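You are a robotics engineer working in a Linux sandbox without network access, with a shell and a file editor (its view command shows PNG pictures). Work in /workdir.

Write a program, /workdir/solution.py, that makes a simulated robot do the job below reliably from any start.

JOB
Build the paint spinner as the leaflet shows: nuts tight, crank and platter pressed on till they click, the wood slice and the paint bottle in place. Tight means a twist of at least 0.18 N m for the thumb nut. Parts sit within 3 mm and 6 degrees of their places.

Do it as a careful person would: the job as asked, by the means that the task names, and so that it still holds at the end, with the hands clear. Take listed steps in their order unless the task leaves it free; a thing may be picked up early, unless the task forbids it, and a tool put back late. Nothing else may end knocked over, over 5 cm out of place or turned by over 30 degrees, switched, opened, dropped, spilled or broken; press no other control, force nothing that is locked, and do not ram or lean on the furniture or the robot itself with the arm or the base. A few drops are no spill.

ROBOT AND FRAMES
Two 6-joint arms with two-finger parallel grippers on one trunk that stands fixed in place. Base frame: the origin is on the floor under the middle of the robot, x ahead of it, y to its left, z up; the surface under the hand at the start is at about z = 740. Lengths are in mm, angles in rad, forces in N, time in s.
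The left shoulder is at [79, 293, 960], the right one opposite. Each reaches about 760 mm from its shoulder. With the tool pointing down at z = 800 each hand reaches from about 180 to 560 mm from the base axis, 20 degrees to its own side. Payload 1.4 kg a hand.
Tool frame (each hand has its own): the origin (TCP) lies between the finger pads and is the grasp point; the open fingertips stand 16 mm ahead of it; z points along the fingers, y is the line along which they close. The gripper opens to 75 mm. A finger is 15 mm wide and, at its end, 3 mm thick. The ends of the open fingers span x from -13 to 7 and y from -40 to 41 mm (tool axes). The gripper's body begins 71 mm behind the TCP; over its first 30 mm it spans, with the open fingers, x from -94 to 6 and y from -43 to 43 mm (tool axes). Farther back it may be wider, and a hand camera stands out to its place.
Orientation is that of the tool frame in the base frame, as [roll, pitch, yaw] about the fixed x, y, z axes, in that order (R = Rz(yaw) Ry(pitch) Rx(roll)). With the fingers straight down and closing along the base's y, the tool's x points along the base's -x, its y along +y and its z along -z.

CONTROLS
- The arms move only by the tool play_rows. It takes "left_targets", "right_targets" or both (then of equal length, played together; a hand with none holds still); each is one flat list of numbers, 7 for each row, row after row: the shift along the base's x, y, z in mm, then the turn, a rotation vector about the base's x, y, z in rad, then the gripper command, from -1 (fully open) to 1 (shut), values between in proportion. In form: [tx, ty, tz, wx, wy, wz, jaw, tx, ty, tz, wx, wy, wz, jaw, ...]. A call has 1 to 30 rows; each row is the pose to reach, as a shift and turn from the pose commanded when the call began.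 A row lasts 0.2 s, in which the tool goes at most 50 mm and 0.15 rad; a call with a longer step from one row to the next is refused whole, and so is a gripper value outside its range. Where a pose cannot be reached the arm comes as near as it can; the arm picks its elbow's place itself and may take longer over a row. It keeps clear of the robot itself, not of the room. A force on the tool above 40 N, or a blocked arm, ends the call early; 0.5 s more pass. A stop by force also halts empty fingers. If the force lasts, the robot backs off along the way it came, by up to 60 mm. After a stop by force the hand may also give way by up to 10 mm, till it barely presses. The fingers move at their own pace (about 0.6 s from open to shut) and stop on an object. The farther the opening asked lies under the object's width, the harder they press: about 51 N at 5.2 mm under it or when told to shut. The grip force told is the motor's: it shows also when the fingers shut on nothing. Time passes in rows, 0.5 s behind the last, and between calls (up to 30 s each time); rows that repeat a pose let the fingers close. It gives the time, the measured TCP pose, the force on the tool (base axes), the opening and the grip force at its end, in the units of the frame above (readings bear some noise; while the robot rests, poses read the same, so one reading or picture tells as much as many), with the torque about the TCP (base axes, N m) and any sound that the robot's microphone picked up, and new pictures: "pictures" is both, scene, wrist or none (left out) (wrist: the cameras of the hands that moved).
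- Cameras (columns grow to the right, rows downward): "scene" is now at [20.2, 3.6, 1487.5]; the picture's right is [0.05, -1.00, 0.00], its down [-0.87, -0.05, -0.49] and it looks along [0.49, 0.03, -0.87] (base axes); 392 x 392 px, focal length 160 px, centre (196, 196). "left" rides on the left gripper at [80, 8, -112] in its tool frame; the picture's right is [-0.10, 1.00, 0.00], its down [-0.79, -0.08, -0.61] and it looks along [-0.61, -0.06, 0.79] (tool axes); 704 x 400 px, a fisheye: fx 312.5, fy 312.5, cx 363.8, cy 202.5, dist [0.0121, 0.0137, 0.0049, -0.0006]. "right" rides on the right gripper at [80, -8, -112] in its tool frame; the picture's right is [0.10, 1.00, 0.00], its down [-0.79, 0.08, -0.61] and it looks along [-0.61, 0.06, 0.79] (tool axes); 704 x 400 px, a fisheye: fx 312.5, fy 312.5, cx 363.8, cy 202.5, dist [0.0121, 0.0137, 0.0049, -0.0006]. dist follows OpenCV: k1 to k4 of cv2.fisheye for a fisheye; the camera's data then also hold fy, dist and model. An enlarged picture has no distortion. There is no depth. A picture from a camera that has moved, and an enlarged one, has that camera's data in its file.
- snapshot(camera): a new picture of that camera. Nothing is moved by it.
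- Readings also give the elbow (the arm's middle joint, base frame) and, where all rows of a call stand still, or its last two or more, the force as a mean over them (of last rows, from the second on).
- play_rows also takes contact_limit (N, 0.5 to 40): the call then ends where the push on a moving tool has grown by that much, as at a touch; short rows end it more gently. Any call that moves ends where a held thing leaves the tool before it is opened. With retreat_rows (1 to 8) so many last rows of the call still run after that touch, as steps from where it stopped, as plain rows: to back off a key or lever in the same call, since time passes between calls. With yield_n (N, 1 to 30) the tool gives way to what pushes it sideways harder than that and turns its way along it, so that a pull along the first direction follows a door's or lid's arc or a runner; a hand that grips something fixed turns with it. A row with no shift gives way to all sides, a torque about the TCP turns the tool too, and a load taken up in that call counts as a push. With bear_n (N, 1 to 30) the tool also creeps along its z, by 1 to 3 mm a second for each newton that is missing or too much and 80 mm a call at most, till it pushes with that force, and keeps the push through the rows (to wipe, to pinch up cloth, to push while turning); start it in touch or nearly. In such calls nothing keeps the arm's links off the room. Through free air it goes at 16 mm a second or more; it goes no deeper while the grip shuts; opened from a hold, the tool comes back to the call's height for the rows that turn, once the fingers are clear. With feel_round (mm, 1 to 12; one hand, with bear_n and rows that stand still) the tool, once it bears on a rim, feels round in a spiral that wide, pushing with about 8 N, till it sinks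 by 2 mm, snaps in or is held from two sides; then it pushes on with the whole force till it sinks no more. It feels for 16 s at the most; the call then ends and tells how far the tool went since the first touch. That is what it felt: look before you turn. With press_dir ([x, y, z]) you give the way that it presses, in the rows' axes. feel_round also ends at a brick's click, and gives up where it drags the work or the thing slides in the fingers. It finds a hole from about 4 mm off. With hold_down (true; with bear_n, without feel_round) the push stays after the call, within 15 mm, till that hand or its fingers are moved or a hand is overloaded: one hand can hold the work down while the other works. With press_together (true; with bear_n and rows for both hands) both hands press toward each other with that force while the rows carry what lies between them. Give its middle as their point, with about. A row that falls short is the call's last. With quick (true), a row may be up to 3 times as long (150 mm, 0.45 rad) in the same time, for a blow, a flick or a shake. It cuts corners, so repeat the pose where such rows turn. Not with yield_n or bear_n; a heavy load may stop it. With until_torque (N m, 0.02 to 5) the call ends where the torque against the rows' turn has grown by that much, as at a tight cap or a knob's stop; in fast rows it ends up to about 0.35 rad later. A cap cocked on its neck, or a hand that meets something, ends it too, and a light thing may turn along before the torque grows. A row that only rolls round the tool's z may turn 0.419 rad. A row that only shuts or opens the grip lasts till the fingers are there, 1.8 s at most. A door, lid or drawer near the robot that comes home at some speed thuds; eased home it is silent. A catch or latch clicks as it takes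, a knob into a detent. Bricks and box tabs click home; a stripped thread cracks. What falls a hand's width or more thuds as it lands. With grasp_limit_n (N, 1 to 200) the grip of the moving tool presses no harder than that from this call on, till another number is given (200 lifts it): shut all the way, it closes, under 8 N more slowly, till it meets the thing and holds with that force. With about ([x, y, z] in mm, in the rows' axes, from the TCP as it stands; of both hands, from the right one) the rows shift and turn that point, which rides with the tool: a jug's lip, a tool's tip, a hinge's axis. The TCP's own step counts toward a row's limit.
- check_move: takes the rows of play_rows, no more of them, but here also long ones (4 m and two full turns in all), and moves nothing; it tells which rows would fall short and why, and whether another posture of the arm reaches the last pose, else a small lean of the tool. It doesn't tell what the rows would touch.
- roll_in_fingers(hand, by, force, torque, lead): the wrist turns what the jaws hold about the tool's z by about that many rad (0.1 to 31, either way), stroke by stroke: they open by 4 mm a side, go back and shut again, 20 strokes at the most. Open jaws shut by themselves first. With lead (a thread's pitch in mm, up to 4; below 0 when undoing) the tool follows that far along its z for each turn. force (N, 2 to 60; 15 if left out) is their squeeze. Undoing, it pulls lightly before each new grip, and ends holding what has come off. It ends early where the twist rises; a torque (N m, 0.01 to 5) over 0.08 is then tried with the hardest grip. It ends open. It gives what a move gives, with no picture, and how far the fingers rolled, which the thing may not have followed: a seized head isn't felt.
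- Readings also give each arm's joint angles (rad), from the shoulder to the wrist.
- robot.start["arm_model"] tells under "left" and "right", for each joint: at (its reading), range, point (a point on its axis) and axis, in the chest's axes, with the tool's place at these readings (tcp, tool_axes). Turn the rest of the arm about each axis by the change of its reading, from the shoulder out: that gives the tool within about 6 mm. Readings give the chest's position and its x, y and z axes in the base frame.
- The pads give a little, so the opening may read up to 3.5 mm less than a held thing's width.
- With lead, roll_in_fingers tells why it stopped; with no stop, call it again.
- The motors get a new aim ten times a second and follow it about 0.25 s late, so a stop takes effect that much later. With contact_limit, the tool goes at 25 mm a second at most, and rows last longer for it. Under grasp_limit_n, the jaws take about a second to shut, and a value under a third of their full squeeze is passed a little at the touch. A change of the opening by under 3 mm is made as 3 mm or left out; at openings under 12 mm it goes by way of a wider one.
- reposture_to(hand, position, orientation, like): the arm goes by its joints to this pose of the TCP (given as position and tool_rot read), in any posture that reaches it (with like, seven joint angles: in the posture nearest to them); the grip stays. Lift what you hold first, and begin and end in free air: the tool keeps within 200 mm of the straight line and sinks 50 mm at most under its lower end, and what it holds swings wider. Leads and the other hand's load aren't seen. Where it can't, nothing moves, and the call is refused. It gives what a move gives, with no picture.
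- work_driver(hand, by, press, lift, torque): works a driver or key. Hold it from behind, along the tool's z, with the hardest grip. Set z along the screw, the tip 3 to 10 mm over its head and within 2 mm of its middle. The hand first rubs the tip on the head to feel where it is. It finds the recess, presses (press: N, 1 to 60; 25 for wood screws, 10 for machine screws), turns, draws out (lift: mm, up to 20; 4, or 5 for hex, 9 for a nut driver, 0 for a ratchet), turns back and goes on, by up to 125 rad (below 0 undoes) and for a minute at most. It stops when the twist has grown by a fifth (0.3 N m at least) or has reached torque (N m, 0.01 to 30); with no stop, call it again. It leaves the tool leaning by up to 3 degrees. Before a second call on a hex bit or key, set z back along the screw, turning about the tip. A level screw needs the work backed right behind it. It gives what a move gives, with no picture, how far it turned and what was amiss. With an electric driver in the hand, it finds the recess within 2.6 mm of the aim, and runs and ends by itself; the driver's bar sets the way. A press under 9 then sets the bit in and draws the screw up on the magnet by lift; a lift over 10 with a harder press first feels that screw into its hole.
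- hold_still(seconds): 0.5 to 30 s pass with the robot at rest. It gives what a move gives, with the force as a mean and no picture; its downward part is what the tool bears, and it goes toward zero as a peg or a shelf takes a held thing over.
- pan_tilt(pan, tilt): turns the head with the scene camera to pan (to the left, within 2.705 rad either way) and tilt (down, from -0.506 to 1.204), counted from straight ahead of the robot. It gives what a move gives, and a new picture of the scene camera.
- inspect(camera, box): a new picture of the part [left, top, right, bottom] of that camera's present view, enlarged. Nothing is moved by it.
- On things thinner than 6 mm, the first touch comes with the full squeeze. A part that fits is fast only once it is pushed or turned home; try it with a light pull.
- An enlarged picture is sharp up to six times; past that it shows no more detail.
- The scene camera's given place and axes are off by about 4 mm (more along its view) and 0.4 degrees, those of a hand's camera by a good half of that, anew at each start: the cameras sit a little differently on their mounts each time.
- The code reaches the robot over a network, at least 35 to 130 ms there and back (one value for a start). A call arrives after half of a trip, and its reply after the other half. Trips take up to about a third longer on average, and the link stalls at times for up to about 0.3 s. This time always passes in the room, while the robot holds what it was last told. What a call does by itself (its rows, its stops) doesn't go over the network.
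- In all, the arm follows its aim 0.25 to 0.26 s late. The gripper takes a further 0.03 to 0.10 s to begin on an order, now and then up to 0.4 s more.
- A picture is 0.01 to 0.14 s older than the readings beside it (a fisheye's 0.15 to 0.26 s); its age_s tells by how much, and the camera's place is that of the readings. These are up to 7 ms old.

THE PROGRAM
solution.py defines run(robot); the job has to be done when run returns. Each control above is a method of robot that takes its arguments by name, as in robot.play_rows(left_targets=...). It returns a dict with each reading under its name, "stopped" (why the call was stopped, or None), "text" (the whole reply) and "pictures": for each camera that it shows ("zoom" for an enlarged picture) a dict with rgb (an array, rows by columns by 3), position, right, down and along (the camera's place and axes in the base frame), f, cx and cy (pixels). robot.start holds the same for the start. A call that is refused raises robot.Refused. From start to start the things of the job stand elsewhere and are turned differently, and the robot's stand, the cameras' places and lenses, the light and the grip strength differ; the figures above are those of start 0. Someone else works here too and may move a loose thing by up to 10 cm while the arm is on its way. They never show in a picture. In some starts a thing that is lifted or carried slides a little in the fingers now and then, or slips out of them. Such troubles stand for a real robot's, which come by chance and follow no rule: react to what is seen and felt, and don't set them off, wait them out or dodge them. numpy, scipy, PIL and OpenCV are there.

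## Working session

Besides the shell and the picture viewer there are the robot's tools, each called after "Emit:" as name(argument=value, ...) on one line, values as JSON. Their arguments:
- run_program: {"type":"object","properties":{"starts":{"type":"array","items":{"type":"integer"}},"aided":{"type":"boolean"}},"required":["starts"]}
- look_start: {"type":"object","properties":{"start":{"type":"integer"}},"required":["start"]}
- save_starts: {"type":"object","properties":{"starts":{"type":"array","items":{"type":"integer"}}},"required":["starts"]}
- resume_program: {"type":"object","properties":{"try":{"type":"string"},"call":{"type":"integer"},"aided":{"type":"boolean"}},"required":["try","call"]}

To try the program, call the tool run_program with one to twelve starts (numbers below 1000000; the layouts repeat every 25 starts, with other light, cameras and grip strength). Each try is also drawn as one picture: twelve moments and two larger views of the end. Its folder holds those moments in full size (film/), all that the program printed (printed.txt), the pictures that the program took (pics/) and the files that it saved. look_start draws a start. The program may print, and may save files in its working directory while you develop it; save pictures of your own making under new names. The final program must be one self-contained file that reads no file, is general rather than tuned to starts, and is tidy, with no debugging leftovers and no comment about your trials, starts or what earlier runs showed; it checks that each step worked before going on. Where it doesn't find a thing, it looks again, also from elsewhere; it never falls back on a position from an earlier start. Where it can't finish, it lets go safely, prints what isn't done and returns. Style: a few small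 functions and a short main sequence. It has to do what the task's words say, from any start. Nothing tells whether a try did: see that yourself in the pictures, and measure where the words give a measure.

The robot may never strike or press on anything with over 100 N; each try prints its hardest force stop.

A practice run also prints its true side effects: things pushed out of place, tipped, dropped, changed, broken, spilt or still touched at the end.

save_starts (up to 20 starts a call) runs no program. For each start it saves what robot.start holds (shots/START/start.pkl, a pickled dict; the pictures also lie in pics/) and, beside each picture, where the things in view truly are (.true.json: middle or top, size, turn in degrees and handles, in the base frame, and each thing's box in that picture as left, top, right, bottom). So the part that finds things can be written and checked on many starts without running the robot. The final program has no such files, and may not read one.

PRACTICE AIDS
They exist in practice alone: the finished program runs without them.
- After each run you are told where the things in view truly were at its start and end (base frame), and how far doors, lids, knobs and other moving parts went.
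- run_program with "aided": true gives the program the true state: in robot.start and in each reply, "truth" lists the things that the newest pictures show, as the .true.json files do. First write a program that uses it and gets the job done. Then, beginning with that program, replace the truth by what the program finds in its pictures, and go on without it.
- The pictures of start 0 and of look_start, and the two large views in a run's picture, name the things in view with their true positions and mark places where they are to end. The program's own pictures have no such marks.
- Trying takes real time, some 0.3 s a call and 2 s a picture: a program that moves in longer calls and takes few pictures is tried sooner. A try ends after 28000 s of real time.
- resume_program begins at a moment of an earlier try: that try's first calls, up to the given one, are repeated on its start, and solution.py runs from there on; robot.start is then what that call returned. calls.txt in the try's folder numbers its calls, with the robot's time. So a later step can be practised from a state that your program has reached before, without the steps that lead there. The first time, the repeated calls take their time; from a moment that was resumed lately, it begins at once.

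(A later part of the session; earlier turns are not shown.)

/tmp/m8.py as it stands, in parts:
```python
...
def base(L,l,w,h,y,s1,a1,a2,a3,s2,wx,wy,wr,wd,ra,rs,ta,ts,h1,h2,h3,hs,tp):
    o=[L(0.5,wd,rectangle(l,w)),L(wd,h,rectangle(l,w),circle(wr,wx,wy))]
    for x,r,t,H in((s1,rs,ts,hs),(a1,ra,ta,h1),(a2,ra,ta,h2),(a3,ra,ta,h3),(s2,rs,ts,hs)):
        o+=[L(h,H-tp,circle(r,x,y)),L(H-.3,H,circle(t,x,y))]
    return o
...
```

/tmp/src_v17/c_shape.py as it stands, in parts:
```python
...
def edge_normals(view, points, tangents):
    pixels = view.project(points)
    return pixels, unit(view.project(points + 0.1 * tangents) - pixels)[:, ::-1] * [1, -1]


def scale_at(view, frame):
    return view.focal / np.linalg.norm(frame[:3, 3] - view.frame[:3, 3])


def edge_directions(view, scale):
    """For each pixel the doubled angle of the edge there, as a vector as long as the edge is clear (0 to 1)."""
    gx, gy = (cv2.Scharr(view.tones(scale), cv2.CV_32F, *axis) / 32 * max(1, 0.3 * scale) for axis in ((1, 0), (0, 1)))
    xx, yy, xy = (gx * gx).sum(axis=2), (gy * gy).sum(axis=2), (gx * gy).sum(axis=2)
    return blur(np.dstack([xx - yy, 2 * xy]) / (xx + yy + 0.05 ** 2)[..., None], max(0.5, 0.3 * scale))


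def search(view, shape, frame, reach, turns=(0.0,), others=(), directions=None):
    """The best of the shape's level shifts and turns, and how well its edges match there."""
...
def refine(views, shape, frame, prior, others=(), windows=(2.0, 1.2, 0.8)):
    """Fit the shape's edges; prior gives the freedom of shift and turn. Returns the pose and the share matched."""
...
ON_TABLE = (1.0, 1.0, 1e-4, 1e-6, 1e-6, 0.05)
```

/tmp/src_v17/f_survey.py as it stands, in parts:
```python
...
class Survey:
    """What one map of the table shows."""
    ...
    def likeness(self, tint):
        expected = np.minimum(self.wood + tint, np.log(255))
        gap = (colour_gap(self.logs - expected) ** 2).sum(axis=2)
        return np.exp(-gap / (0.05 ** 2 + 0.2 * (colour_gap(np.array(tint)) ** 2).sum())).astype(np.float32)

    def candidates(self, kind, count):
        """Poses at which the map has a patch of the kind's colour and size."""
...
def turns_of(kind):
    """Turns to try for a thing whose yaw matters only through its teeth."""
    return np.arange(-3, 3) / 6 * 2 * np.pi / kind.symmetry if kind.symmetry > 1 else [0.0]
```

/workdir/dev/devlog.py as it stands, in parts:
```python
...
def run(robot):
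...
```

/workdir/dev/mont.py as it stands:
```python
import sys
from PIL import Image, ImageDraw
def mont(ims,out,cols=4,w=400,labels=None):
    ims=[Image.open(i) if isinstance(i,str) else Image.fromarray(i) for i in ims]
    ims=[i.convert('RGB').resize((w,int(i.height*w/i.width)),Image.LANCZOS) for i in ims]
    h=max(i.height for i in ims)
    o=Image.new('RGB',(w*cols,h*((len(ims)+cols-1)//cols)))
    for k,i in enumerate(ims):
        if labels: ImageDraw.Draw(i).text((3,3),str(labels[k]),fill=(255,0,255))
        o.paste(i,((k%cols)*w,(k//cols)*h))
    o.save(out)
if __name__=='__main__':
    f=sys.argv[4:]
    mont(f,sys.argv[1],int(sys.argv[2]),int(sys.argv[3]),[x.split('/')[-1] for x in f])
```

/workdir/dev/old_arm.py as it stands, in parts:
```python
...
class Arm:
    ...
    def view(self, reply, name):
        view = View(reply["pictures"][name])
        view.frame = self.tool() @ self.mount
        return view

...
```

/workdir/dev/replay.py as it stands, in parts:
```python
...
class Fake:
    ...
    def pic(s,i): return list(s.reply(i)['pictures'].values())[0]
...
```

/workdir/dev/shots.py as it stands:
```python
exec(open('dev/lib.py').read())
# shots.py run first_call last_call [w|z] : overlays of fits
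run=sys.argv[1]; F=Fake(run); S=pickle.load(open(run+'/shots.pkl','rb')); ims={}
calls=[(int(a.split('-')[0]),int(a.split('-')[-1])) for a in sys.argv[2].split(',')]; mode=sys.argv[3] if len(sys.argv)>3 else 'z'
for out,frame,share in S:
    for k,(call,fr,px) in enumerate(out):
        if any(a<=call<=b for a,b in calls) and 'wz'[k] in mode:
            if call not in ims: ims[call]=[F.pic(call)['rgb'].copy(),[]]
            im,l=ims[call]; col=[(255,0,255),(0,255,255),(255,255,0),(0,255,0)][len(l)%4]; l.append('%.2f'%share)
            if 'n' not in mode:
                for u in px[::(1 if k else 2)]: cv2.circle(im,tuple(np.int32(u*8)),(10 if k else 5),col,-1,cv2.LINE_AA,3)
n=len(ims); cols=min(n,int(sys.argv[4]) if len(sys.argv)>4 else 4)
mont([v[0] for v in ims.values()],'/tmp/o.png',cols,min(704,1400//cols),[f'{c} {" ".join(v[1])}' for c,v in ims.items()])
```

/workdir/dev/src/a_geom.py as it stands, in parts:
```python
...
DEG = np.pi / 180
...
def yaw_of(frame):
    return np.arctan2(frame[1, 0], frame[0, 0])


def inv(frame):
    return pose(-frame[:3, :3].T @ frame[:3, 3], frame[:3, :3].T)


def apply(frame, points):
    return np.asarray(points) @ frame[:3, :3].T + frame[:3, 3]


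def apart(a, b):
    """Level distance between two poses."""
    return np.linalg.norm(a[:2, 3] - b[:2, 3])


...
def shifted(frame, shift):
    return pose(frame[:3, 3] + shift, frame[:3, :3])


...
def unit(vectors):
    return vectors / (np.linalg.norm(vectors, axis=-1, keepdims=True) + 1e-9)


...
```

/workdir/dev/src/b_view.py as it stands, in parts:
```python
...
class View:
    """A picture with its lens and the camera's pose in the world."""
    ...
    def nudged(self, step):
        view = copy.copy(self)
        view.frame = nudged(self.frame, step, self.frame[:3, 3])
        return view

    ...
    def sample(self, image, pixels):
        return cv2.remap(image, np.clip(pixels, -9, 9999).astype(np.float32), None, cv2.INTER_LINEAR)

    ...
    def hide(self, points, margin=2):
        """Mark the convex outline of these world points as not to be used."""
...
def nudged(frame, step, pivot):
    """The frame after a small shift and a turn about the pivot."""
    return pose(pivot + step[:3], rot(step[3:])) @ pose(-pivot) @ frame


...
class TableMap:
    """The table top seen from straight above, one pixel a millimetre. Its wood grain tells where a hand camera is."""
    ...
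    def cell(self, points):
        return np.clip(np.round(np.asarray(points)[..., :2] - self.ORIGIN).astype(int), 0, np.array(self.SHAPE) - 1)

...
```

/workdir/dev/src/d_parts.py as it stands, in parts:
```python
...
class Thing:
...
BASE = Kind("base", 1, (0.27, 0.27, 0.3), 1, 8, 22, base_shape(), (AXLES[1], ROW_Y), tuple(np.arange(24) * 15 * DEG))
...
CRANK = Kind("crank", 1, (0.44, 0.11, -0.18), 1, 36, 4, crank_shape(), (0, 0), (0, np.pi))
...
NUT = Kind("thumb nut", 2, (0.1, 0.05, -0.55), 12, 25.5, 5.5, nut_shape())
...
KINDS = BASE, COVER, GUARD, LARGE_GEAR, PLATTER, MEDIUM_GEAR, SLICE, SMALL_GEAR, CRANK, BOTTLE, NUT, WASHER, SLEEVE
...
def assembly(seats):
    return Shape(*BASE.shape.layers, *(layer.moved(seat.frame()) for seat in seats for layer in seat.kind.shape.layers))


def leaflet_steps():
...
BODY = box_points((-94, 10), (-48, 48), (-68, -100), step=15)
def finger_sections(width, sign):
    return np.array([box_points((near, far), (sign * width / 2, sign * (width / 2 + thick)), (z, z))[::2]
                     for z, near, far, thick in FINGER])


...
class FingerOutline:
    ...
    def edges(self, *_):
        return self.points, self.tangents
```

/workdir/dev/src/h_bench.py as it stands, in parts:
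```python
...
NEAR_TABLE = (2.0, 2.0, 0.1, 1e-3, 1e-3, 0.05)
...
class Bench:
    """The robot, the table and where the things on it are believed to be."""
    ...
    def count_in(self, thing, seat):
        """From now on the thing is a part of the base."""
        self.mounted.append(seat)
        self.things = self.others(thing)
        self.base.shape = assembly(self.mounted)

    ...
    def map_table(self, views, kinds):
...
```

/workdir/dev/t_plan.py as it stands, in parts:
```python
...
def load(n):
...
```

View /tmp/o.png

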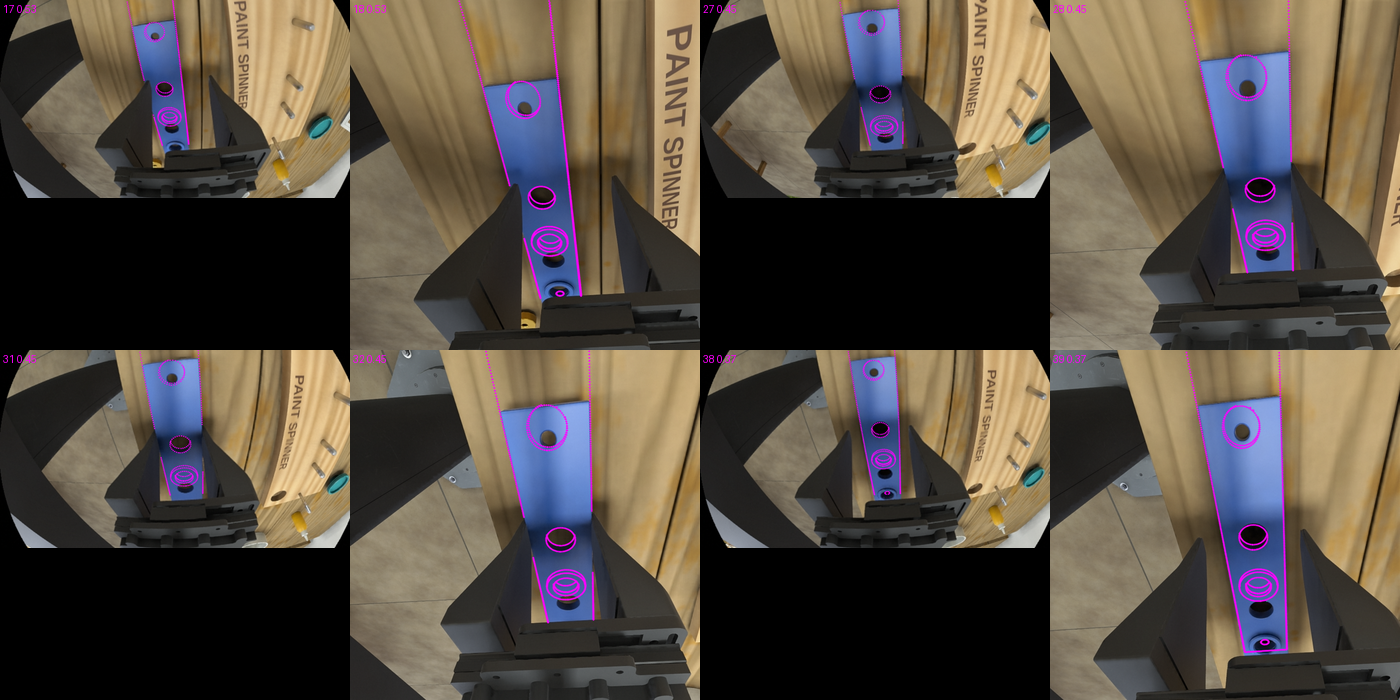

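```bash
cd /workdir; python3 - <<'EOF'
import re,glob,collections,numpy as np
D=collections.defaultdict(list)
for f in sorted(glob.glob('runs/018*/notes.txt')):
    for l in open(f):
        m=re.match(r'\s*(\d+)\s+see ([a-z ]+) \[.* ([\d.]+)$',l)
        if m: D[m[2]].append((float(m[3]),f[14:17]+':'+m[1]))
for k,v in D.items():
    v.sort(); print(k,'median',v[len(v)//2][0],' '.join('%.2f(%s)'%x for x in v[:9]))
EOF
python3 dev/shots.py runs/018_start112 371-372,376-377 wz 4; cp /tmp/o.png /tmp/o1.png;  p(){ awk -v a=$2 -v b=$3 '$1>=a && $1<=b' runs/018_start$1/notes.txt | grep -v "settle" | cut -c1-140; }; p 107 748 780; python3 dev/shots.py runs/018_start107 760-779 z 4
```

```text
base median 0.68 0.41(100:943) 0.45(106:924) 0.45(106:928) 0.46(115:905) 0.47(115:877) 0.50(100:1014) 0.50(100:910) 0.51(100:1042) 0.52(100:1010)
washer median 0.84 0.20(100:65) 0.73(110:150) 0.75(100:170) 0.76(115:170) 0.78(112:181) 0.79(100:135) 0.79(103:179) 0.79(103:191) 0.79(103:195)
large gear median 0.8 0.75(106:202) 0.78(103:253) 0.78(103:274) 0.78(106:197) 0.78(106:218) 0.79(103:269) 0.79(107:165) 0.79(115:192) 0.80(100:199)
medium gear median 0.76 0.71(115:232) 0.75(103:301) 0.75(103:312) 0.75(107:207) 0.75(109:228) 0.75(110:239) 0.75(112:241) 0.76(100:233) 0.76(100:239)
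small gear median 0.78 0.71(106:287) 0.72(100:259) 0.72(106:281) 0.74(106:293) 0.75(110:269) 0.76(100:264) 0.76(107:233) 0.76(110:274) 0.76(115:289)
sleeve median 0.81 0.67(109:373) 0.69(112:342) 0.70(107:321) 0.70(112:310) 0.71(103:445) 0.71(109:381) 0.71(110:345) 0.72(112:337) 0.74(103:440)
cover median 0.79 0.37(112:39) 0.45(110:367) 0.45(112:28) 0.48(110:372) 0.48(110:377) 0.48(110:465) 0.49(112:23) 0.50(112:372) 0.53(112:18)
thumb nut median 0.85 0.72(100:573) 0.75(103:778) 0.75(109:655) 0.78(103:612) 0.79(110:726) 0.80(100:398) 0.80(110:536) 0.80(110:731) 0.81(107:443)
crank median 0.57 0.34(107:779) 0.53(100:727) 0.53(100:847) 0.53(110:879) 0.54(106:833) 0.55(110:889) 0.55(112:895) 0.56(100:732) 0.56(100:820)
splash guard median 0.68 0.49(115:873) 0.55(106:920) 0.57(110:952) 0.58(112:1315) 0.61(103:1036) 0.62(100:906) 0.65(103:1030) 0.65(110:964) 0.66(110:978)
platter median 0.69 0.50(112:1353) 0.55(100:938) 0.56(100:933) 0.57(112:1342) 0.59(100:928) 0.59(112:1364) 0.60(112:1348) 0.64(112:1378) 0.66(110:1014)
wood slice median 0.61 0.55(110:1107) 0.56(112:1428) 0.57(112:1433) 0.58(112:1439) 0.60(100:1091) 0.60(100:996) 0.60(103:1143) 0.61(106:1026) 0.61(110:1112)
paint bottle median 0.68 0.59(110:1148) 0.62(103:1183) 0.65(106:1071) 0.65(110:1143) 0.65(112:1470) 0.67(106:1066) 0.68(103:1178) 0.68(110:1138) 0.68(112:1465)
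 750   fix 750 ((370), 391) [-5.9 -3.7  1.3] [-0.8 -1.4 -3. ]
 751   see crank [ 0.5 -0.2  0.5] -0.32 0.56
 755   fix 755 ((318), 335) [-5.3 -2.2  1.4] [-0.8 -1.3 -2.8]
 756   see crank [-0.2 -0.3 -0.1] -0.15 0.57
 759  width 35.10 53.40 [0.4, -0.2, -0.2]
 761   fix 761 ((316), 330) [-5.3 -1.5  0.8] [-0.7 -1.4 -2.8]
 762   see crank [ 0.   0.  -0.1] -0.39 0.56
 762  picked [ 0.2  0.1 -1.6] [-0.2  0.1  0.5]
 765   fix 765 ((313), 338) [-6.9 -5.2  1.9] [-0.7 -2.4 -3.1]
 766   grasp [-0.4  0.   0.5] [ 0.1 -0.5  0.1] 0.58 35.10
 772   fix 772 ((307), 321) [-6.6 -4.7  1.2] [-0.6 -2.5 -3.1]
 773   see crank [-0.6 -0.3  0.3] -0.08 0.56
 773 CARRY crank left 0.00 True [297.1 -93.4] [440.7  68.4] 1.50
 778   fix 778 ((276), 282) [ 2.  -5.2 -1.3] [ 0.7 -0.2 -2.5]
 779   see crank [-14.3 -14.1  -0.1] -5.31 0.34
 779 SETBACK the crank is not where it was
 779 RETRY 2
```

View /tmp/o1.png

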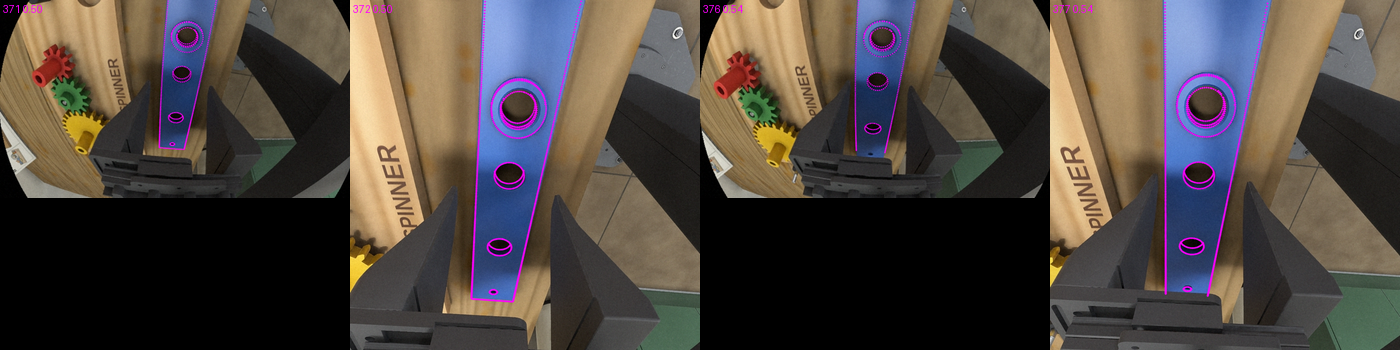

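View /tmp/o.png

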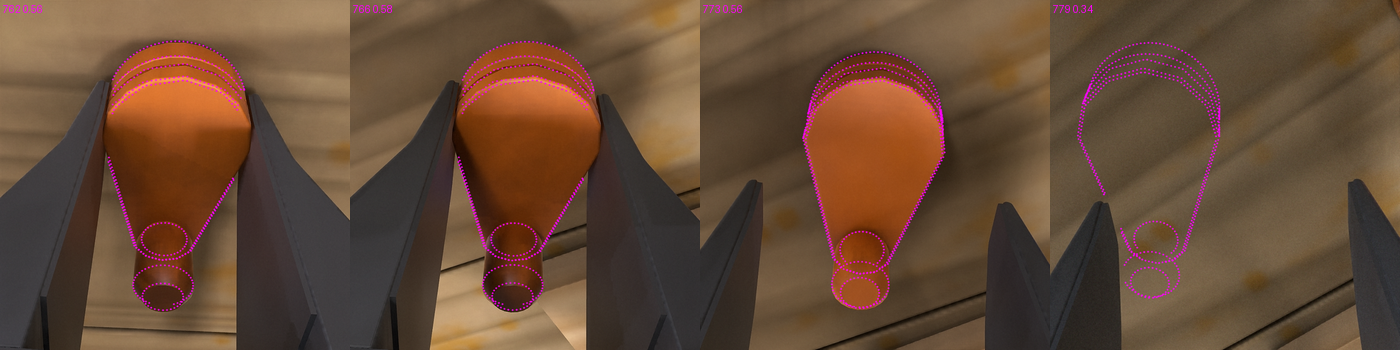

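```bash
cd /workdir; cat > dev/sv.py <<'EOF'
exec(open('dev/lib.py').read())
def surveys(F):
    R=[]
    for i,e in enumerate(F.log):
        if e[0]=='pan_tilt': R.append([])
        if e[0]=='inspect' and e[1]['camera']=='scene': R[-1].append(i)
    return R
def bench_at(run,k):
    F=Fake(run); R=surveys(F); C=pickle.load(open(run+'/ckpt.pkl','rb')); c=[c for c in C if c['call']<R[k][0]]
    B=Bench.__new__(Bench); B.scene_error=C[0]['scene_error']; B.mounted=[]; B.base=Thing(BASE,np.eye(4),BASE.shape); B.things=[]
    steps=leaflet_steps()
    if c:
        c=c[-1]; n=c['done']+(k==-1 and 'is built' in open(run+'/printed.txt').read())
        for s,y,r in zip(steps[:n],c['yaws'],c['rises']): s.yaw,s.rise=y,r; B.count_in(None,s)
    return B,[View(F.pic(i)) for i in R[k]]
EOF
cat > /tmp/t.py <<'EOF'
exec(open('dev/sv.py').read())
ims=[]
for s in (100,103,106,107,109,110,112,115):
    B,V=bench_at(f'runs/018_start{s}',-1)
    T=TableMap([v.nudged(B.scene_error) for v in V]); S=Survey(T); sh=B.base.shape
    im=T.rgb.clip(0,255).astype(np.uint8).copy()
    for frame,col in S.candidates(BASE,4):
        turns=[flip + turn for flip in (0, np.pi) for turn in np.arange(-4, 5) * 2.5 / sh.radius]
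        sc,f=search(T.view,sh,frame,9,turns,directions=S.directions); f,share=refine([T.view],sh,f,ON_TABLE)
        print(s,frame[:2,3],round(yaw_of(frame)/DEG),'col %.2f score %.2f share %.2f'%(col,sc,share),f[:2,3])
    ims.append(im[100:560,350:1250][::-1,::-1] if s!=109 else im[100:560,250:1150][::-1,::-1])
mont(ims,'/tmp/o.png',2,700,['']*8)
EOF
python3 /tmp/t.py
```

```text
100 [382.09  78.7 ] 65 col 0.11 score 0.06 share 0.41 [381.14  74.63]
100 [420.46 -77.72] 65 col 0.11 score 0.10 share 0.49 [411.5  -68.73]
100 [432.27 261.68] 90 col 0.10 score 0.12 share 0.43 [429.26 269.68]
100 [ 576.88 -121.99] 145 col 0.09 score 0.02 share 0.40 [ 569.89 -115.02]
103 [511.96  52.14] 170 col 0.10 score 0.00 share 0.41 [514.17  52.16]
103 [373.25 125.92] 85 col 0.09 score 0.09 share 0.45 [381.21 132.89]
103 [680.18 -27.55] 90 col 0.08 score 0.08 share 0.40 [674.1  -25.53]
106 [346.68 149.53] 70 col 0.14 score 0.07 share 0.38 [345.65 151.47]
106 [514.9  137.72] 165 col 0.13 score 0.03 share 0.38 [506.87 128.79]
106 [ 438.16 -151.5 ] 90 col 0.09 score 0.11 share 0.39 [ 445.26 -151.48]
106 [379.14 302.99] 90 col 0.09 score 0.10 share 0.36 [377.12 294.97]
107 [361.41   7.87] 90 col 0.19 score 0.22 share 0.46 [370.42   4.01]
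107 [ 361.41 -160.34] 90 col 0.14 score 0.19 share 0.43 [ 363.53 -151.33]
107 [508.96 -77.71] 175 col 0.12 score -0.01 share 0.38 [501.92 -80.66]
107 [508.96  84.6 ] 0 col 0.11 score -0.01 share 0.39 [508.9   87.51]
109 [435.21 -57.06] 80 col 0.20 score 0.67 share 0.76 [431.59 -57.96]
109 [379.14  90.5 ] 80 col 0.11 score 0.13 share 0.38 [386.13  88.42]
109 [ 343.72 -183.96] 90 col 0.11 score 0.11 share 0.38 [ 337.73 -192.97]
109 [ 632.94 -523.35] 90 col 0.09 score 0.12 share 0.34 [ 628.93 -520.29]
110 [367.31 143.62] 80 col 0.14 score 0.06 share 0.41 [376.36 134.64]
110 [517.82  99.35] 175 col 0.11 score 0.00 share 0.41 [517.98 102.33]
110 [ 346.65 -172.15] 85 col 0.09 score 0.07 share 0.40 [ 354.62 -176.1 ]
110 [361.41 -12.79] 90 col 0.09 score 0.12 share 0.45 [369.42  -7.71]
112 [470.61 -36.4 ] 95 col 0.10 score 0.63 share 0.72 [468.75 -36.59]
112 [455.86 131.82] 95 col 0.09 score 0.10 share 0.40 [447.71 122.74]
115 [343.75 184.96] 90 col 0.16 score 0.10 share 0.46 [348.85 179.  ]
115 [500.17 258.74] 0 col 0.10 score 0.02 share 0.42 [501.09 250.7 ]
115 [340.79 341.38] 90 col 0.09 score 0.12 share 0.45 [341.79 343.39]
115 [632.99 122.98] 90 col 0.08 score 0.08 share 0.41 [626.1  123.98]
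```

View /tmp/o.png

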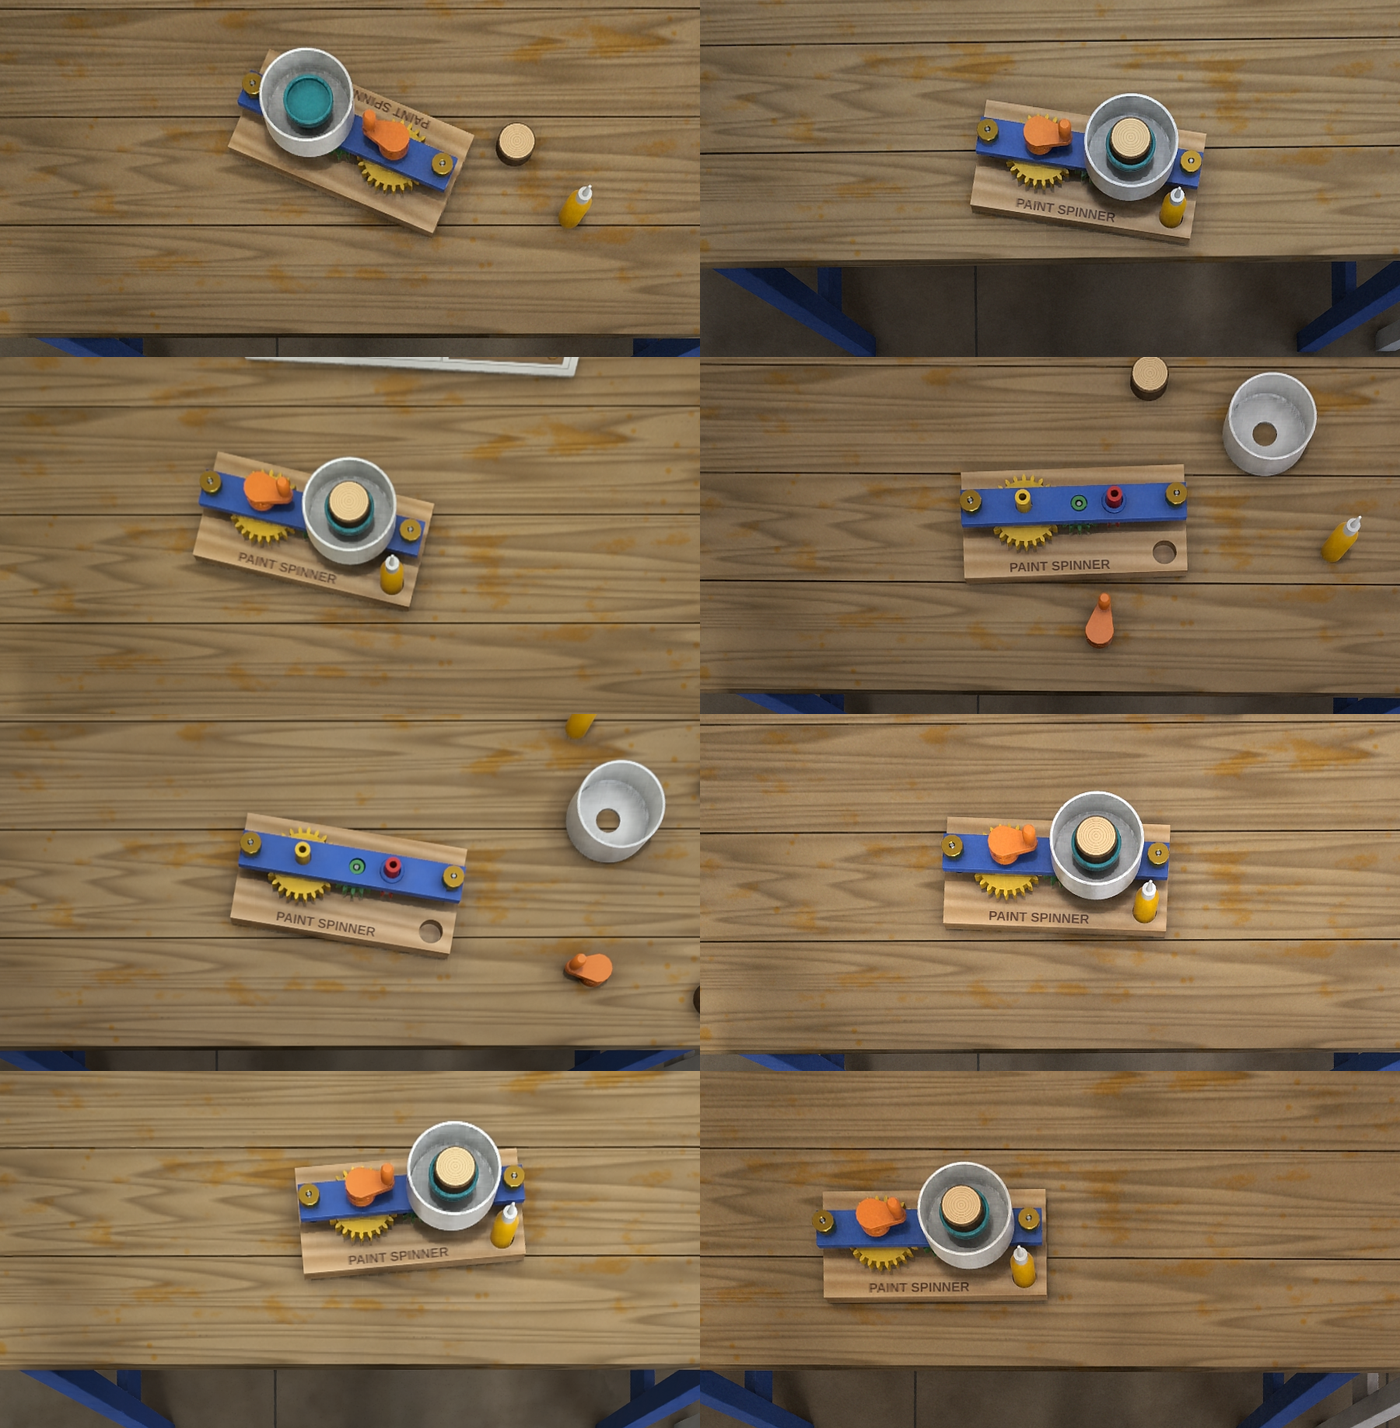

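```bash
cd /workdir; cat > /tmp/t.py <<'EOF'
exec(open('dev/sv.py').read())
ims=[]
for s,k,kind,true in ((109,-1,CRANK,(324,-360)),(112,1,NUT,(332,-196))):
    B,V=bench_at(f'runs/018_start{s}',k)
    T=TableMap([v.nudged(B.scene_error) for v in V]); S=Survey(T); sh=kind.shape
    im=T.rgb.clip(0,255).astype(np.uint8).copy()
    for frame,col in S.candidates(kind,17 if kind is NUT else 4):
        turns=[flip + turn for flip in (0, np.pi) for turn in np.arange(-4, 5) * 2.5 / sh.radius] if kind is CRANK else turns_of(kind)
        sc,f=search(T.view,sh,frame,9,turns,directions=S.directions); f,share=refine([T.view],sh,f,ON_TABLE)
        print(s,frame[:2,3],round(yaw_of(frame)/DEG),'col %.2f score %.2f share %.2f'%(col,sc,share),f[:2,3],round(yaw_of(f)/DEG))
    c=T.cell(true); sl=np.s_[c[0]-80:c[0]+80,c[1]-80:c[1]+80]
    ims+= [im[sl][::-1,::-1], np.uint8(np.dstack([S.likeness(kind.tint)*255]*3))[sl][::-1,::-1]]
    B.map_table(V,()) if s==112 else 0
mont(ims,'/tmp/o.png',4,350,['']*8)
EOF
python3 /tmp/t.py; grep -E "survey|CARRY thumb" runs/018_start112/notes.txt runs/018_start109/notes.txt | cut -c1-120| head -20
```

```text
109 [ 325.79 -372.56] 45 col 0.64 score 0.33 share 0.58 [ 324.82 -370.54] 45
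109 [ 597.1  -328.32] -90 col 0.12 score 0.19 share 0.51 [ 589.   -329.32] -104
109 [ 582.35 -228.06] -65 col 0.10 score 0.12 share 0.43 [ 584.32 -236.93] -80
109 [ 659.03 -107.15] -65 col 0.10 score 0.18 share 0.47 [ 665.35 -112.14] 108
112 [ 422.39 -241.21] 0 col 0.61 score 0.71 share 0.78 [ 421.06 -241.26] 10
112 [849.45 -42.51] 0 col 0.27 score 0.16 share 0.50 [855.75 -44.4 ] -2
112 [804.96 -42.51] 0 col 0.25 score 0.10 share 0.38 [795.61 -47.51] -15
112 [834.62 129.5 ] 0 col 0.25 score 0.13 share 0.54 [826.03 123.48] -17
112 [294.87 512.07] 0 col 0.21 score 0.12 share 0.52 [292.85 521.05] -4
112 [ 647.78 -297.56] 0 col 0.21 score 0.20 share 0.55 [ 645.9  -298.45] -7
112 [804.96  43.5 ] 0 col 0.21 score 0.34 share 0.55 [795.72  40.3 ] 3
112 [ 772.34 -247.14] 0 col 0.19 score 0.07 share 0.49 [ 768.07 -247.02] -14
112 [407.56 366.75] 0 col 0.18 score 0.22 share 0.52 [402.7  361.83] -2
112 [ 638.88 -184.86] 0 col 0.18 score 0.18 share 0.52 [ 647.91 -175.57] -12
112 [466.88 405.31] 0 col 0.17 score 0.12 share 0.52 [466.42 414.25] -11
112 [422.39 429.03] 0 col 0.17 score 0.18 share 0.52 [427.38 438.33] 5
112 [ 644.82 -202.66] 0 col 0.16 score 0.05 share 0.53 [ 641.89 -202.6 ] -6
112 [297.83 494.28] 0 col 0.15 score 0.15 share 0.54 [297.01 487.45] 0
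112 [434.25 351.92] 0 col 0.15 score 0.15 share 0.57 [428.27 350.08] 8
112 [873.17 523.93] 0 col 0.15 score 0.10 share 0.34 [867.08 531.38] -5
112 [751.58 378.62] 0 col 0.14 score 0.14 share 0.38 [750.66 376.64] 6
runs/018_start112/notes.txt:  54 survey 17 [521.6 -13.9] -83.05
runs/018_start112/notes.txt: 100 survey 17 [462.5 -39. ] -83.30
runs/018_start112/notes.txt: 413 CARRY thumb nut right 20.00 True [ 421.1 -241.3] [453.2  82.2] 3.64
runs/018_start112/notes.txt: 595 survey 8 [466.8 -36.5] -85.31
runs/018_start112/notes.txt: 595 CARRY thumb nut right 0.00 True [ 333.3 -195.4] [ 481.7 -157.7] 1.27
runs/018_start112/notes.txt: 886 survey 7 [468.5 -37.2] -84.90
runs/018_start112/notes.txt: 999 survey 7 [468.5 -37.2] -84.91
runs/018_start112/notes.txt:1118 survey 7 [468.6 -37.3] -84.91
runs/018_start112/notes.txt:1228 survey 7 [468.6 -37.2] -84.91
runs/018_start112/notes.txt:1498 survey 2 [468.8 -36.6] -84.82
runs/018_start109/notes.txt:  58 survey 17 [430.4 -58.2] -97.12
runs/018_start109/notes.txt: 460 CARRY thumb nut right 12.00 True [ 352.5 -290.2] [450.6  61.9] 3.13
runs/018_start109/notes.txt: 639 CARRY thumb nut right 0.00 True [ 481.9 -284.8] [ 420.4 -179.3] 1.23
runs/018_start109/notes.txt: 831 survey 6 [431.6 -58. ] -99.67
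runs/018_start109/notes.txt: 842 survey 6 [431.6 -58. ] -99.67
runs/018_start109/notes.txt: 853 survey 6 [431.6 -58. ] -99.67
runs/018_start109/notes.txt: 864 survey 6 [431.6 -58. ] -99.67
runs/018_start109/notes.txt: 875 survey 6 [431.6 -58. ] -99.67
runs/018_start109/notes.txt: 886 survey 6 [431.6 -58. ] -99.67
runs/018_start109/notes.txt: 897 survey 6 [431.6 -58. ] -99.67
```

View /tmp/o.png

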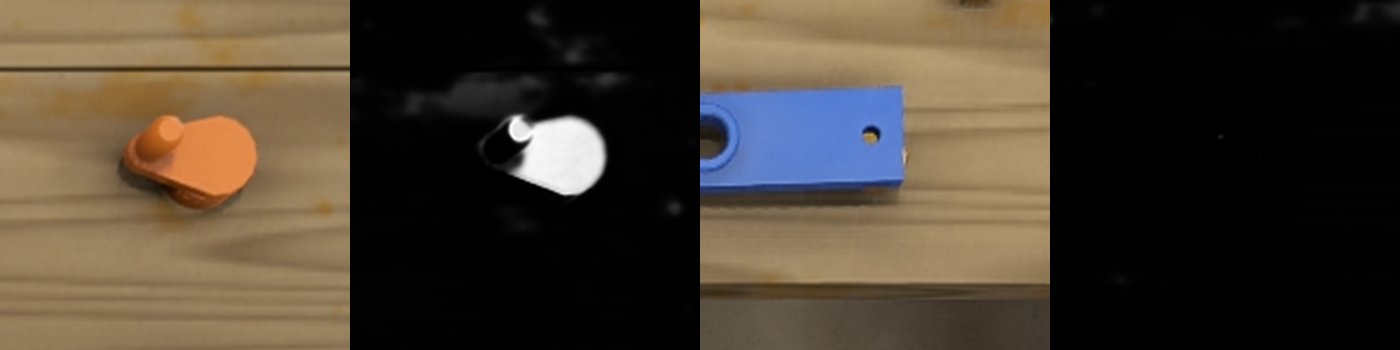

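```bash
cd /workdir; cat > dev/samples.py <<'EOF'
exec(open('dev/lib.py').read())
import re
BY={k.name:k for k in KINDS}
def samples(run):
    """every recorded fit: what, kind, call, views, frame, share, tool, mounted seats"""
    F=Fake(run); S=pickle.load(open(run+'/shots.pkl','rb')); C=pickle.load(open(run+'/ckpt.pkl','rb')); L=[]; kind=None
    for l in open(run+'/notes.txt'):
        m=re.match(r'\s*\d+ CARRY (.*) (left|right)',l)
        if m: kind=m[1]
        m=re.match(r'\s*(\d+)\s+(see|grasp|SEATED|ABSENT) ?([a-z ]*?) ?\[.*\] (.*)$',l)
        if m: L.append((int(m[1]),m[2],m[3] or kind,float(m[4].split()[0 if m[2]=='grasp' else -1])))
    j=0
    for call,what,name,share in L:
        k=next((k for k in range(j,min(j+3,len(S))) if S[k][0][-1][0]==call and abs(S[k][2]-share)<.006),None)
        if k is None: continue
        j=k+1; out,frame,_=S[k]
        def make(out=out,call=call):
            side=F.log[call][1]['camera']; st=[e[2] for e in F.log[:call] if 'left_position' in e[2]][-1]; V=[]
            for i,fr,_ in out:
                v=View(F.pic(i)); v.frame=fr; T=fr@inv(C[0]['arms'][side=='right']['mount'])
                for sg in (1,-1):
                    sec=finger_sections(st[side+'_width'],sg)
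                    for p in zip(sec,sec[1:]): v.hide(apply(T,np.vstack(p)),int(v.focal/130))
                v.hide(apply(T,BODY),6); V.append(v)
            return V,T,st[side+'_gripper_force']>8
        def mounted(call=call):
            c=[c for c in C if c['call']<call]; steps=leaflet_steps()
            if not c: return []
            for s,y,r in zip(steps,c[-1]['yaws'],c[-1]['rises']): s.yaw,s.rise=y,r
            return steps[:c[-1]['done']]
        yield dict(run=run[-3:],call=call,what=what,kind=BY[name],frame=frame,share=share,make=make,mounted=mounted)
def allsamples(pat): return [s for r in sorted(glob.glob(pat)) for s in samples(r)]
EOF
cat > /tmp/t.py <<'EOF'
exec(open('dev/samples.py').read())
A=allsamples('runs/018*'); print(len(A))
def weakest(view,shape,frame,others=()):
    d=edge_directions(view,scale_at(view,frame)); p,t=shape.edges(frame,view,others,1.0)
    if len(p)<10: return 0,0
    t=t@frame[:3,:3].T; px,n=edge_normals(view,apply(frame,p),t); nx,ny=n.T
    a=(view.sample(d,px[None])[0]*np.c_[nx*nx-ny*ny,2*nx*ny]).sum(1)
    t=t[:,:2]
    return a.mean(), np.linalg.eigvals(np.linalg.solve(t.T@t,(t.T*a)@t)).real.min()
rng=np.random.default_rng(0)
for kind in KINDS:
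    X=sorted([s for s in A if s['kind'] is kind and s['what']=='see'],key=lambda s:s['share']); X=X[:10]+X[10::max(1,len(X)//6)]; o=[]; f=[]
    for s in X:
        V,T,g=s['make'](); sh=assembly(s['mounted']()) if kind is BASE else kind.shape
        o.append('%s:%d %.2f w%.2f/%.2f z%.2f/%.2f'%(s['run'],s['call'],s['share'],*weakest(V[0],sh,s['frame']),*weakest(V[1],sh,s['frame'])))
        if not g:
            fr=shifted(s['frame'],np.r_[unit(rng.normal(size=2))*rng.uniform(25,40),0]); fr=search(V[0],sh,fr,10)[1]; fr,share=refine(V,sh,fr,NEAR_TABLE)
            if apart(fr,s['frame'])>6: f.append('%.2f/%.2f/%.2f'%(share,weakest(V[0],sh,fr)[1],weakest(V[1],sh,fr)[1]))
    print(kind.name); print('  ',' | '.join(o[:6]+o[-1:])); print('   false',' '.join(sorted(f)[-6:]),flush=True)
EOF
python3 /tmp/t.py
```

```text
1933
base
   100:943 0.41 w0.39/0.36 z0.22/0.19 | 106:924 0.45 w0.25/0.26 z0.20/0.20 | 106:928 0.45 w0.30/0.30 z0.08/0.05 | 115:905 0.46 w0.18/0.15 z0.20/0.18 | 115:877 0.47 w0.17/0.15 z0.17/0.15 | 100:910 0.50 w0.18/0.14 z0.19/0.11 | 103:499 0.75 w0.59/0.61 z0.49/0.44
   false 0.39/0.03/-0.03 0.41/0.01/-0.05 0.46/-0.02/-0.00
cover
   112:39 0.37 w0.48/0.23 z0.38/0.20 | 110:367 0.45 w0.40/0.15 z0.42/0.20 | 112:28 0.45 w0.41/0.24 z0.41/0.25 | 110:372 0.48 w0.45/0.31 z0.42/0.27 | 110:377 0.48 w0.41/0.31 z0.40/0.28 | 110:465 0.48 w0.43/0.28 z0.41/0.26 | 106:23 0.82 w0.85/0.83 z0.81/0.75
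   false 0.34/-0.12/-0.04 0.40/-0.03/0.01 0.44/-0.09/-0.07 0.46/0.13/0.12 0.52/-0.04/-0.05 0.54/-0.30/-0.22
splash guard
   115:873 0.49 w0.74/0.67 z0.52/0.45 | 106:920 0.55 w0.82/0.77 z0.60/0.53 | 110:952 0.57 w0.72/0.64 z0.63/0.58 | 112:1315 0.58 w0.84/0.80 z0.65/0.60 | 103:1036 0.61 w0.73/0.71 z0.62/0.61 | 100:906 0.62 w0.80/0.74 z0.70/0.65 | 112:1305 0.75 w0.85/0.82 z0.69/0.66
   false 0.27/0.02/0.05 0.27/0.13/0.04 0.28/0.12/0.04 0.29/0.11/0.10 0.33/0.06/0.02 0.34/0.02/0.03
large gear
   106:202 0.75 w0.54/0.46 z0.58/0.51 | 103:253 0.78 w0.58/0.51 z0.61/0.56 | 103:274 0.78 w0.65/0.66 z0.70/0.69 | 106:197 0.78 w0.56/0.47 z0.57/0.49 | 106:218 0.78 w0.64/0.65 z0.69/0.68 | 103:269 0.79 w0.65/0.66 z0.70/0.70 | 106:192 0.82 w0.59/0.55 z0.63/0.61
   false 0.39/0.00/0.04 0.40/-0.01/-0.01 0.42/0.03/0.05 0.43/-0.01/0.03 0.43/0.02/0.01 0.45/0.04/0.03
platter
   112:1353 0.50 w0.67/0.63 z0.53/0.49 | 100:938 0.55 w0.72/0.66 z0.60/0.58 | 100:933 0.56 w0.73/0.71 z0.62/0.61 | 112:1342 0.57 w0.73/0.70 z0.58/0.56 | 100:928 0.59 w0.78/0.75 z0.66/0.62 | 112:1364 0.59 w0.71/0.68 z0.58/0.58 | 112:1368 0.70 w0.77/0.75 z0.70/0.69
   false 0.38/-0.07/-0.02 0.42/-0.03/-0.00 0.42/0.05/0.02 0.43/0.01/0.07 0.43/0.08/0.03 0.45/-0.00/0.05
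medium gear
   115:232 0.71 w0.51/0.41 z0.47/0.42 | 103:301 0.75 w0.60/0.55 z0.59/0.56 | 103:312 0.75 w0.57/0.53 z0.54/0.50 | 107:207 0.75 w0.55/0.49 z0.52/0.50 | 109:228 0.75 w0.49/0.48 z0.54/0.53 | 110:239 0.75 w0.58/0.53 z0.58/0.54 | 115:247 0.78 w0.64/0.64 z0.58/0.57
   false 0.35/0.01/0.03 0.36/0.04/0.04 0.37/-0.03/-0.03 0.39/-0.02/0.01 0.39/0.03/0.01 0.42/0.00/0.01
wood slice
   110:1107 0.55 w0.75/0.71 z0.59/0.57 | 112:1428 0.56 w0.74/0.72 z0.53/0.52 | 112:1433 0.57 w0.78/0.77 z0.56/0.55 | 112:1439 0.58 w0.81/0.79 z0.59/0.57 | 100:996 0.60 w0.72/0.71 z0.63/0.61 | 100:1091 0.60 w0.76/0.75 z0.63/0.62 | 106:1036 0.66 w0.61/0.56 z0.59/0.56
   false 0.34/-0.03/-0.04 0.36/-0.02/-0.07 0.37/0.01/0.02 0.40/-0.01/-0.01 0.40/0.04/-0.11 0.40/0.10/0.08
small gear
   106:287 0.71 w0.65/0.62 z0.62/0.59 | 100:259 0.72 w0.55/0.50 z0.65/0.60 | 106:281 0.72 w0.60/0.60 z0.60/0.59 | 106:293 0.74 w0.68/0.65 z0.64/0.62 | 110:269 0.75 w0.55/0.52 z0.65/0.60 | 100:264 0.76 w0.56/0.49 z0.65/0.61 | 109:298 0.80 w0.55/0.47 z0.59/0.55
   false 0.37/0.06/0.02 0.38/-0.01/-0.00 0.38/0.03/-0.02 0.39/0.04/0.01 0.41/0.07/0.01 0.46/0.06/0.02
crank
   107:779 0.34 w0.04/-0.00 z0.01/-0.00 | 100:727 0.53 w0.52/0.36 z0.56/0.48 | 100:847 0.53 w0.51/0.34 z0.56/0.48 | 110:879 0.53 w0.58/0.51 z0.57/0.50 | 106:833 0.54 w0.61/0.52 z0.59/0.51 | 110:889 0.55 w0.47/0.42 z0.48/0.45 | 106:839 0.60 w0.61/0.50 z0.53/0.46
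   false 0.30/-0.09/-0.02 0.31/-0.07/-0.09 0.32/-0.04/-0.03 0.35/-0.01/-0.01 0.35/-0.08/-0.03 0.43/0.05/0.04
paint bottle
   110:1148 0.59 w0.46/0.33 z0.49/0.31 | 103:1183 0.62 w0.48/0.34 z0.47/0.32 | 106:1071 0.65 w0.49/0.34 z0.49/0.36 | 110:1143 0.65 w0.53/0.38 z0.54/0.38 | 112:1470 0.65 w0.49/0.34 z0.47/0.32 | 106:1066 0.67 w0.58/0.45 z0.53/0.39 | 115:1072 0.73 w0.56/0.44 z0.52/0.37
   false 0.35/0.01/0.01 0.35/0.05/0.03 0.39/0.07/0.08 0.42/0.06/0.00 0.44/0.04/0.03 0.45/0.04/0.05
thumb nut
   100:573 0.72 w0.76/0.68 z0.62/0.57 | 103:778 0.75 w0.71/0.64 z0.58/0.53 | 109:655 0.75 w0.67/0.57 z0.59/0.54 | 103:612 0.78 w0.71/0.61 z0.58/0.53 | 110:726 0.79 w0.72/0.71 z0.68/0.67 | 100:398 0.80 w0.69/0.68 z0.67/0.66 | 115:418 0.87 w0.70/0.67 z0.66/0.65
   false 0.27/-0.01/-0.01 0.30/0.03/0.01 0.32/-0.04/0.01 0.33/0.13/0.07 0.37/0.06/0.07 0.46/0.04/0.02
washer
   100:65 0.20 w0.10/-0.01 z0.07/-0.01 | 110:150 0.73 w0.61/0.47 z0.50/0.44 | 100:170 0.75 w0.63/0.57 z0.52/0.44 | 115:170 0.76 w0.55/0.42 z0.51/0.43 | 112:181 0.78 w0.71/0.61 z0.57/0.51 | 100:135 0.79 w0.72/0.64 z0.59/0.55 | 112:115 0.88 w0.67/0.56 z0.63/0.51
   false 0.27/0.01/0.03 0.28/0.05/0.01 0.34/-0.04/-0.03 0.35/-0.02/0.00 0.35/0.06/0.05 0.42/0.01/-0.04
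sleeve
   109:373 0.67 w0.63/0.48 z0.51/0.44 | 112:342 0.69 w0.61/0.53 z0.46/0.41 | 107:321 0.70 w0.59/0.49 z0.50/0.45 | 112:310 0.70 w0.68/0.64 z0.52/0.49 | 103:445 0.71 w0.68/0.54 z0.57/0.49 | 109:381 0.71 w0.65/0.49 z0.51/0.41 | 110:311 0.86 w0.74/0.63 z0.66/0.56
   false 0.37/0.08/0.05 0.38/0.04/0.06 0.41/0.11/0.08 0.42/0.04/0.00 0.42/0.10/0.04 0.42/0.11/0.11
```

```bash
cd /workdir; python3 dev/shots.py runs/018_start110 366-367,376-377,387-388,464-465 wz 4; cp /tmp/o.png /tmp/o1.png; python3 dev/shots.py runs/018_start100 909-910,942-943,1013-1014 wz 3;  p(){ awk -v a=$2 -v b=$3 '$1>=a && $1<=b' runs/018_start$1/notes.txt | grep -v "settle" | cut -c1-140; }; p 110 363 389
```

```text
 363 CHECKPOINT 8 resume call 363
 363 CARRY cover left 0.00 True [282.3 -36.9] [446.8  29.7] 1.79
 366   fix 366 ((147), 151) [-5.7 -1.1 -0.2] [-2.3 -1.8 -2.8]
 367   see cover [-13.5   6.5   0.4] 0.01 0.45
 371   fix 371 ((105), 114) [-5.6 -1.5 -0.5] [-2.2 -1.7 -2.7]
 372   see cover [ 0.2 -0.   0. ] -0.12 0.48
 374  width 41.00 53.10 [-0.1, 0.1, 2.6]
 376   fix 376 ((103), 111) [-5.3 -1.2 -0.4] [-2.3 -1.6 -2.7]
 377   see cover [-0.  -0.  -0.1] -0.02 0.48
 377  picked [-1.  -0.1 -0.9] [-0.1 -0.2 -0.1]
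 380   fix 380 ((283), 303) [-7.8 -0.4  1.2] [-2.3 -2.1 -2.8]
 381   grasp [-0.1  0.   0.3] [-0.3 -0.2 -0.1] 0.45 41.00
 381   see base [ 0.  -0.2  0.4] -0.13 0.61
 381  hover [-0.1 -2.2 22.3] [-0.1 -0.9  0. ]
 387   fix 387 ((269), 288) [-6.6  0.6  0.6] [-2.2 -2.2 -2.7]
 388   grasp [-0.1 -0.1  0.3] [ 0.6 -0.2  0. ] 0.48 41.00
 388   see base [ 0.1 -0.3 -0.1] 0.09 0.64
 388  hover [0.4 0.5 5.1] [-0.6 -0.3 -0.1]
 389   sink [ 1.5 -1.7 23.5] [2.3, -2.2, 1.8]
```

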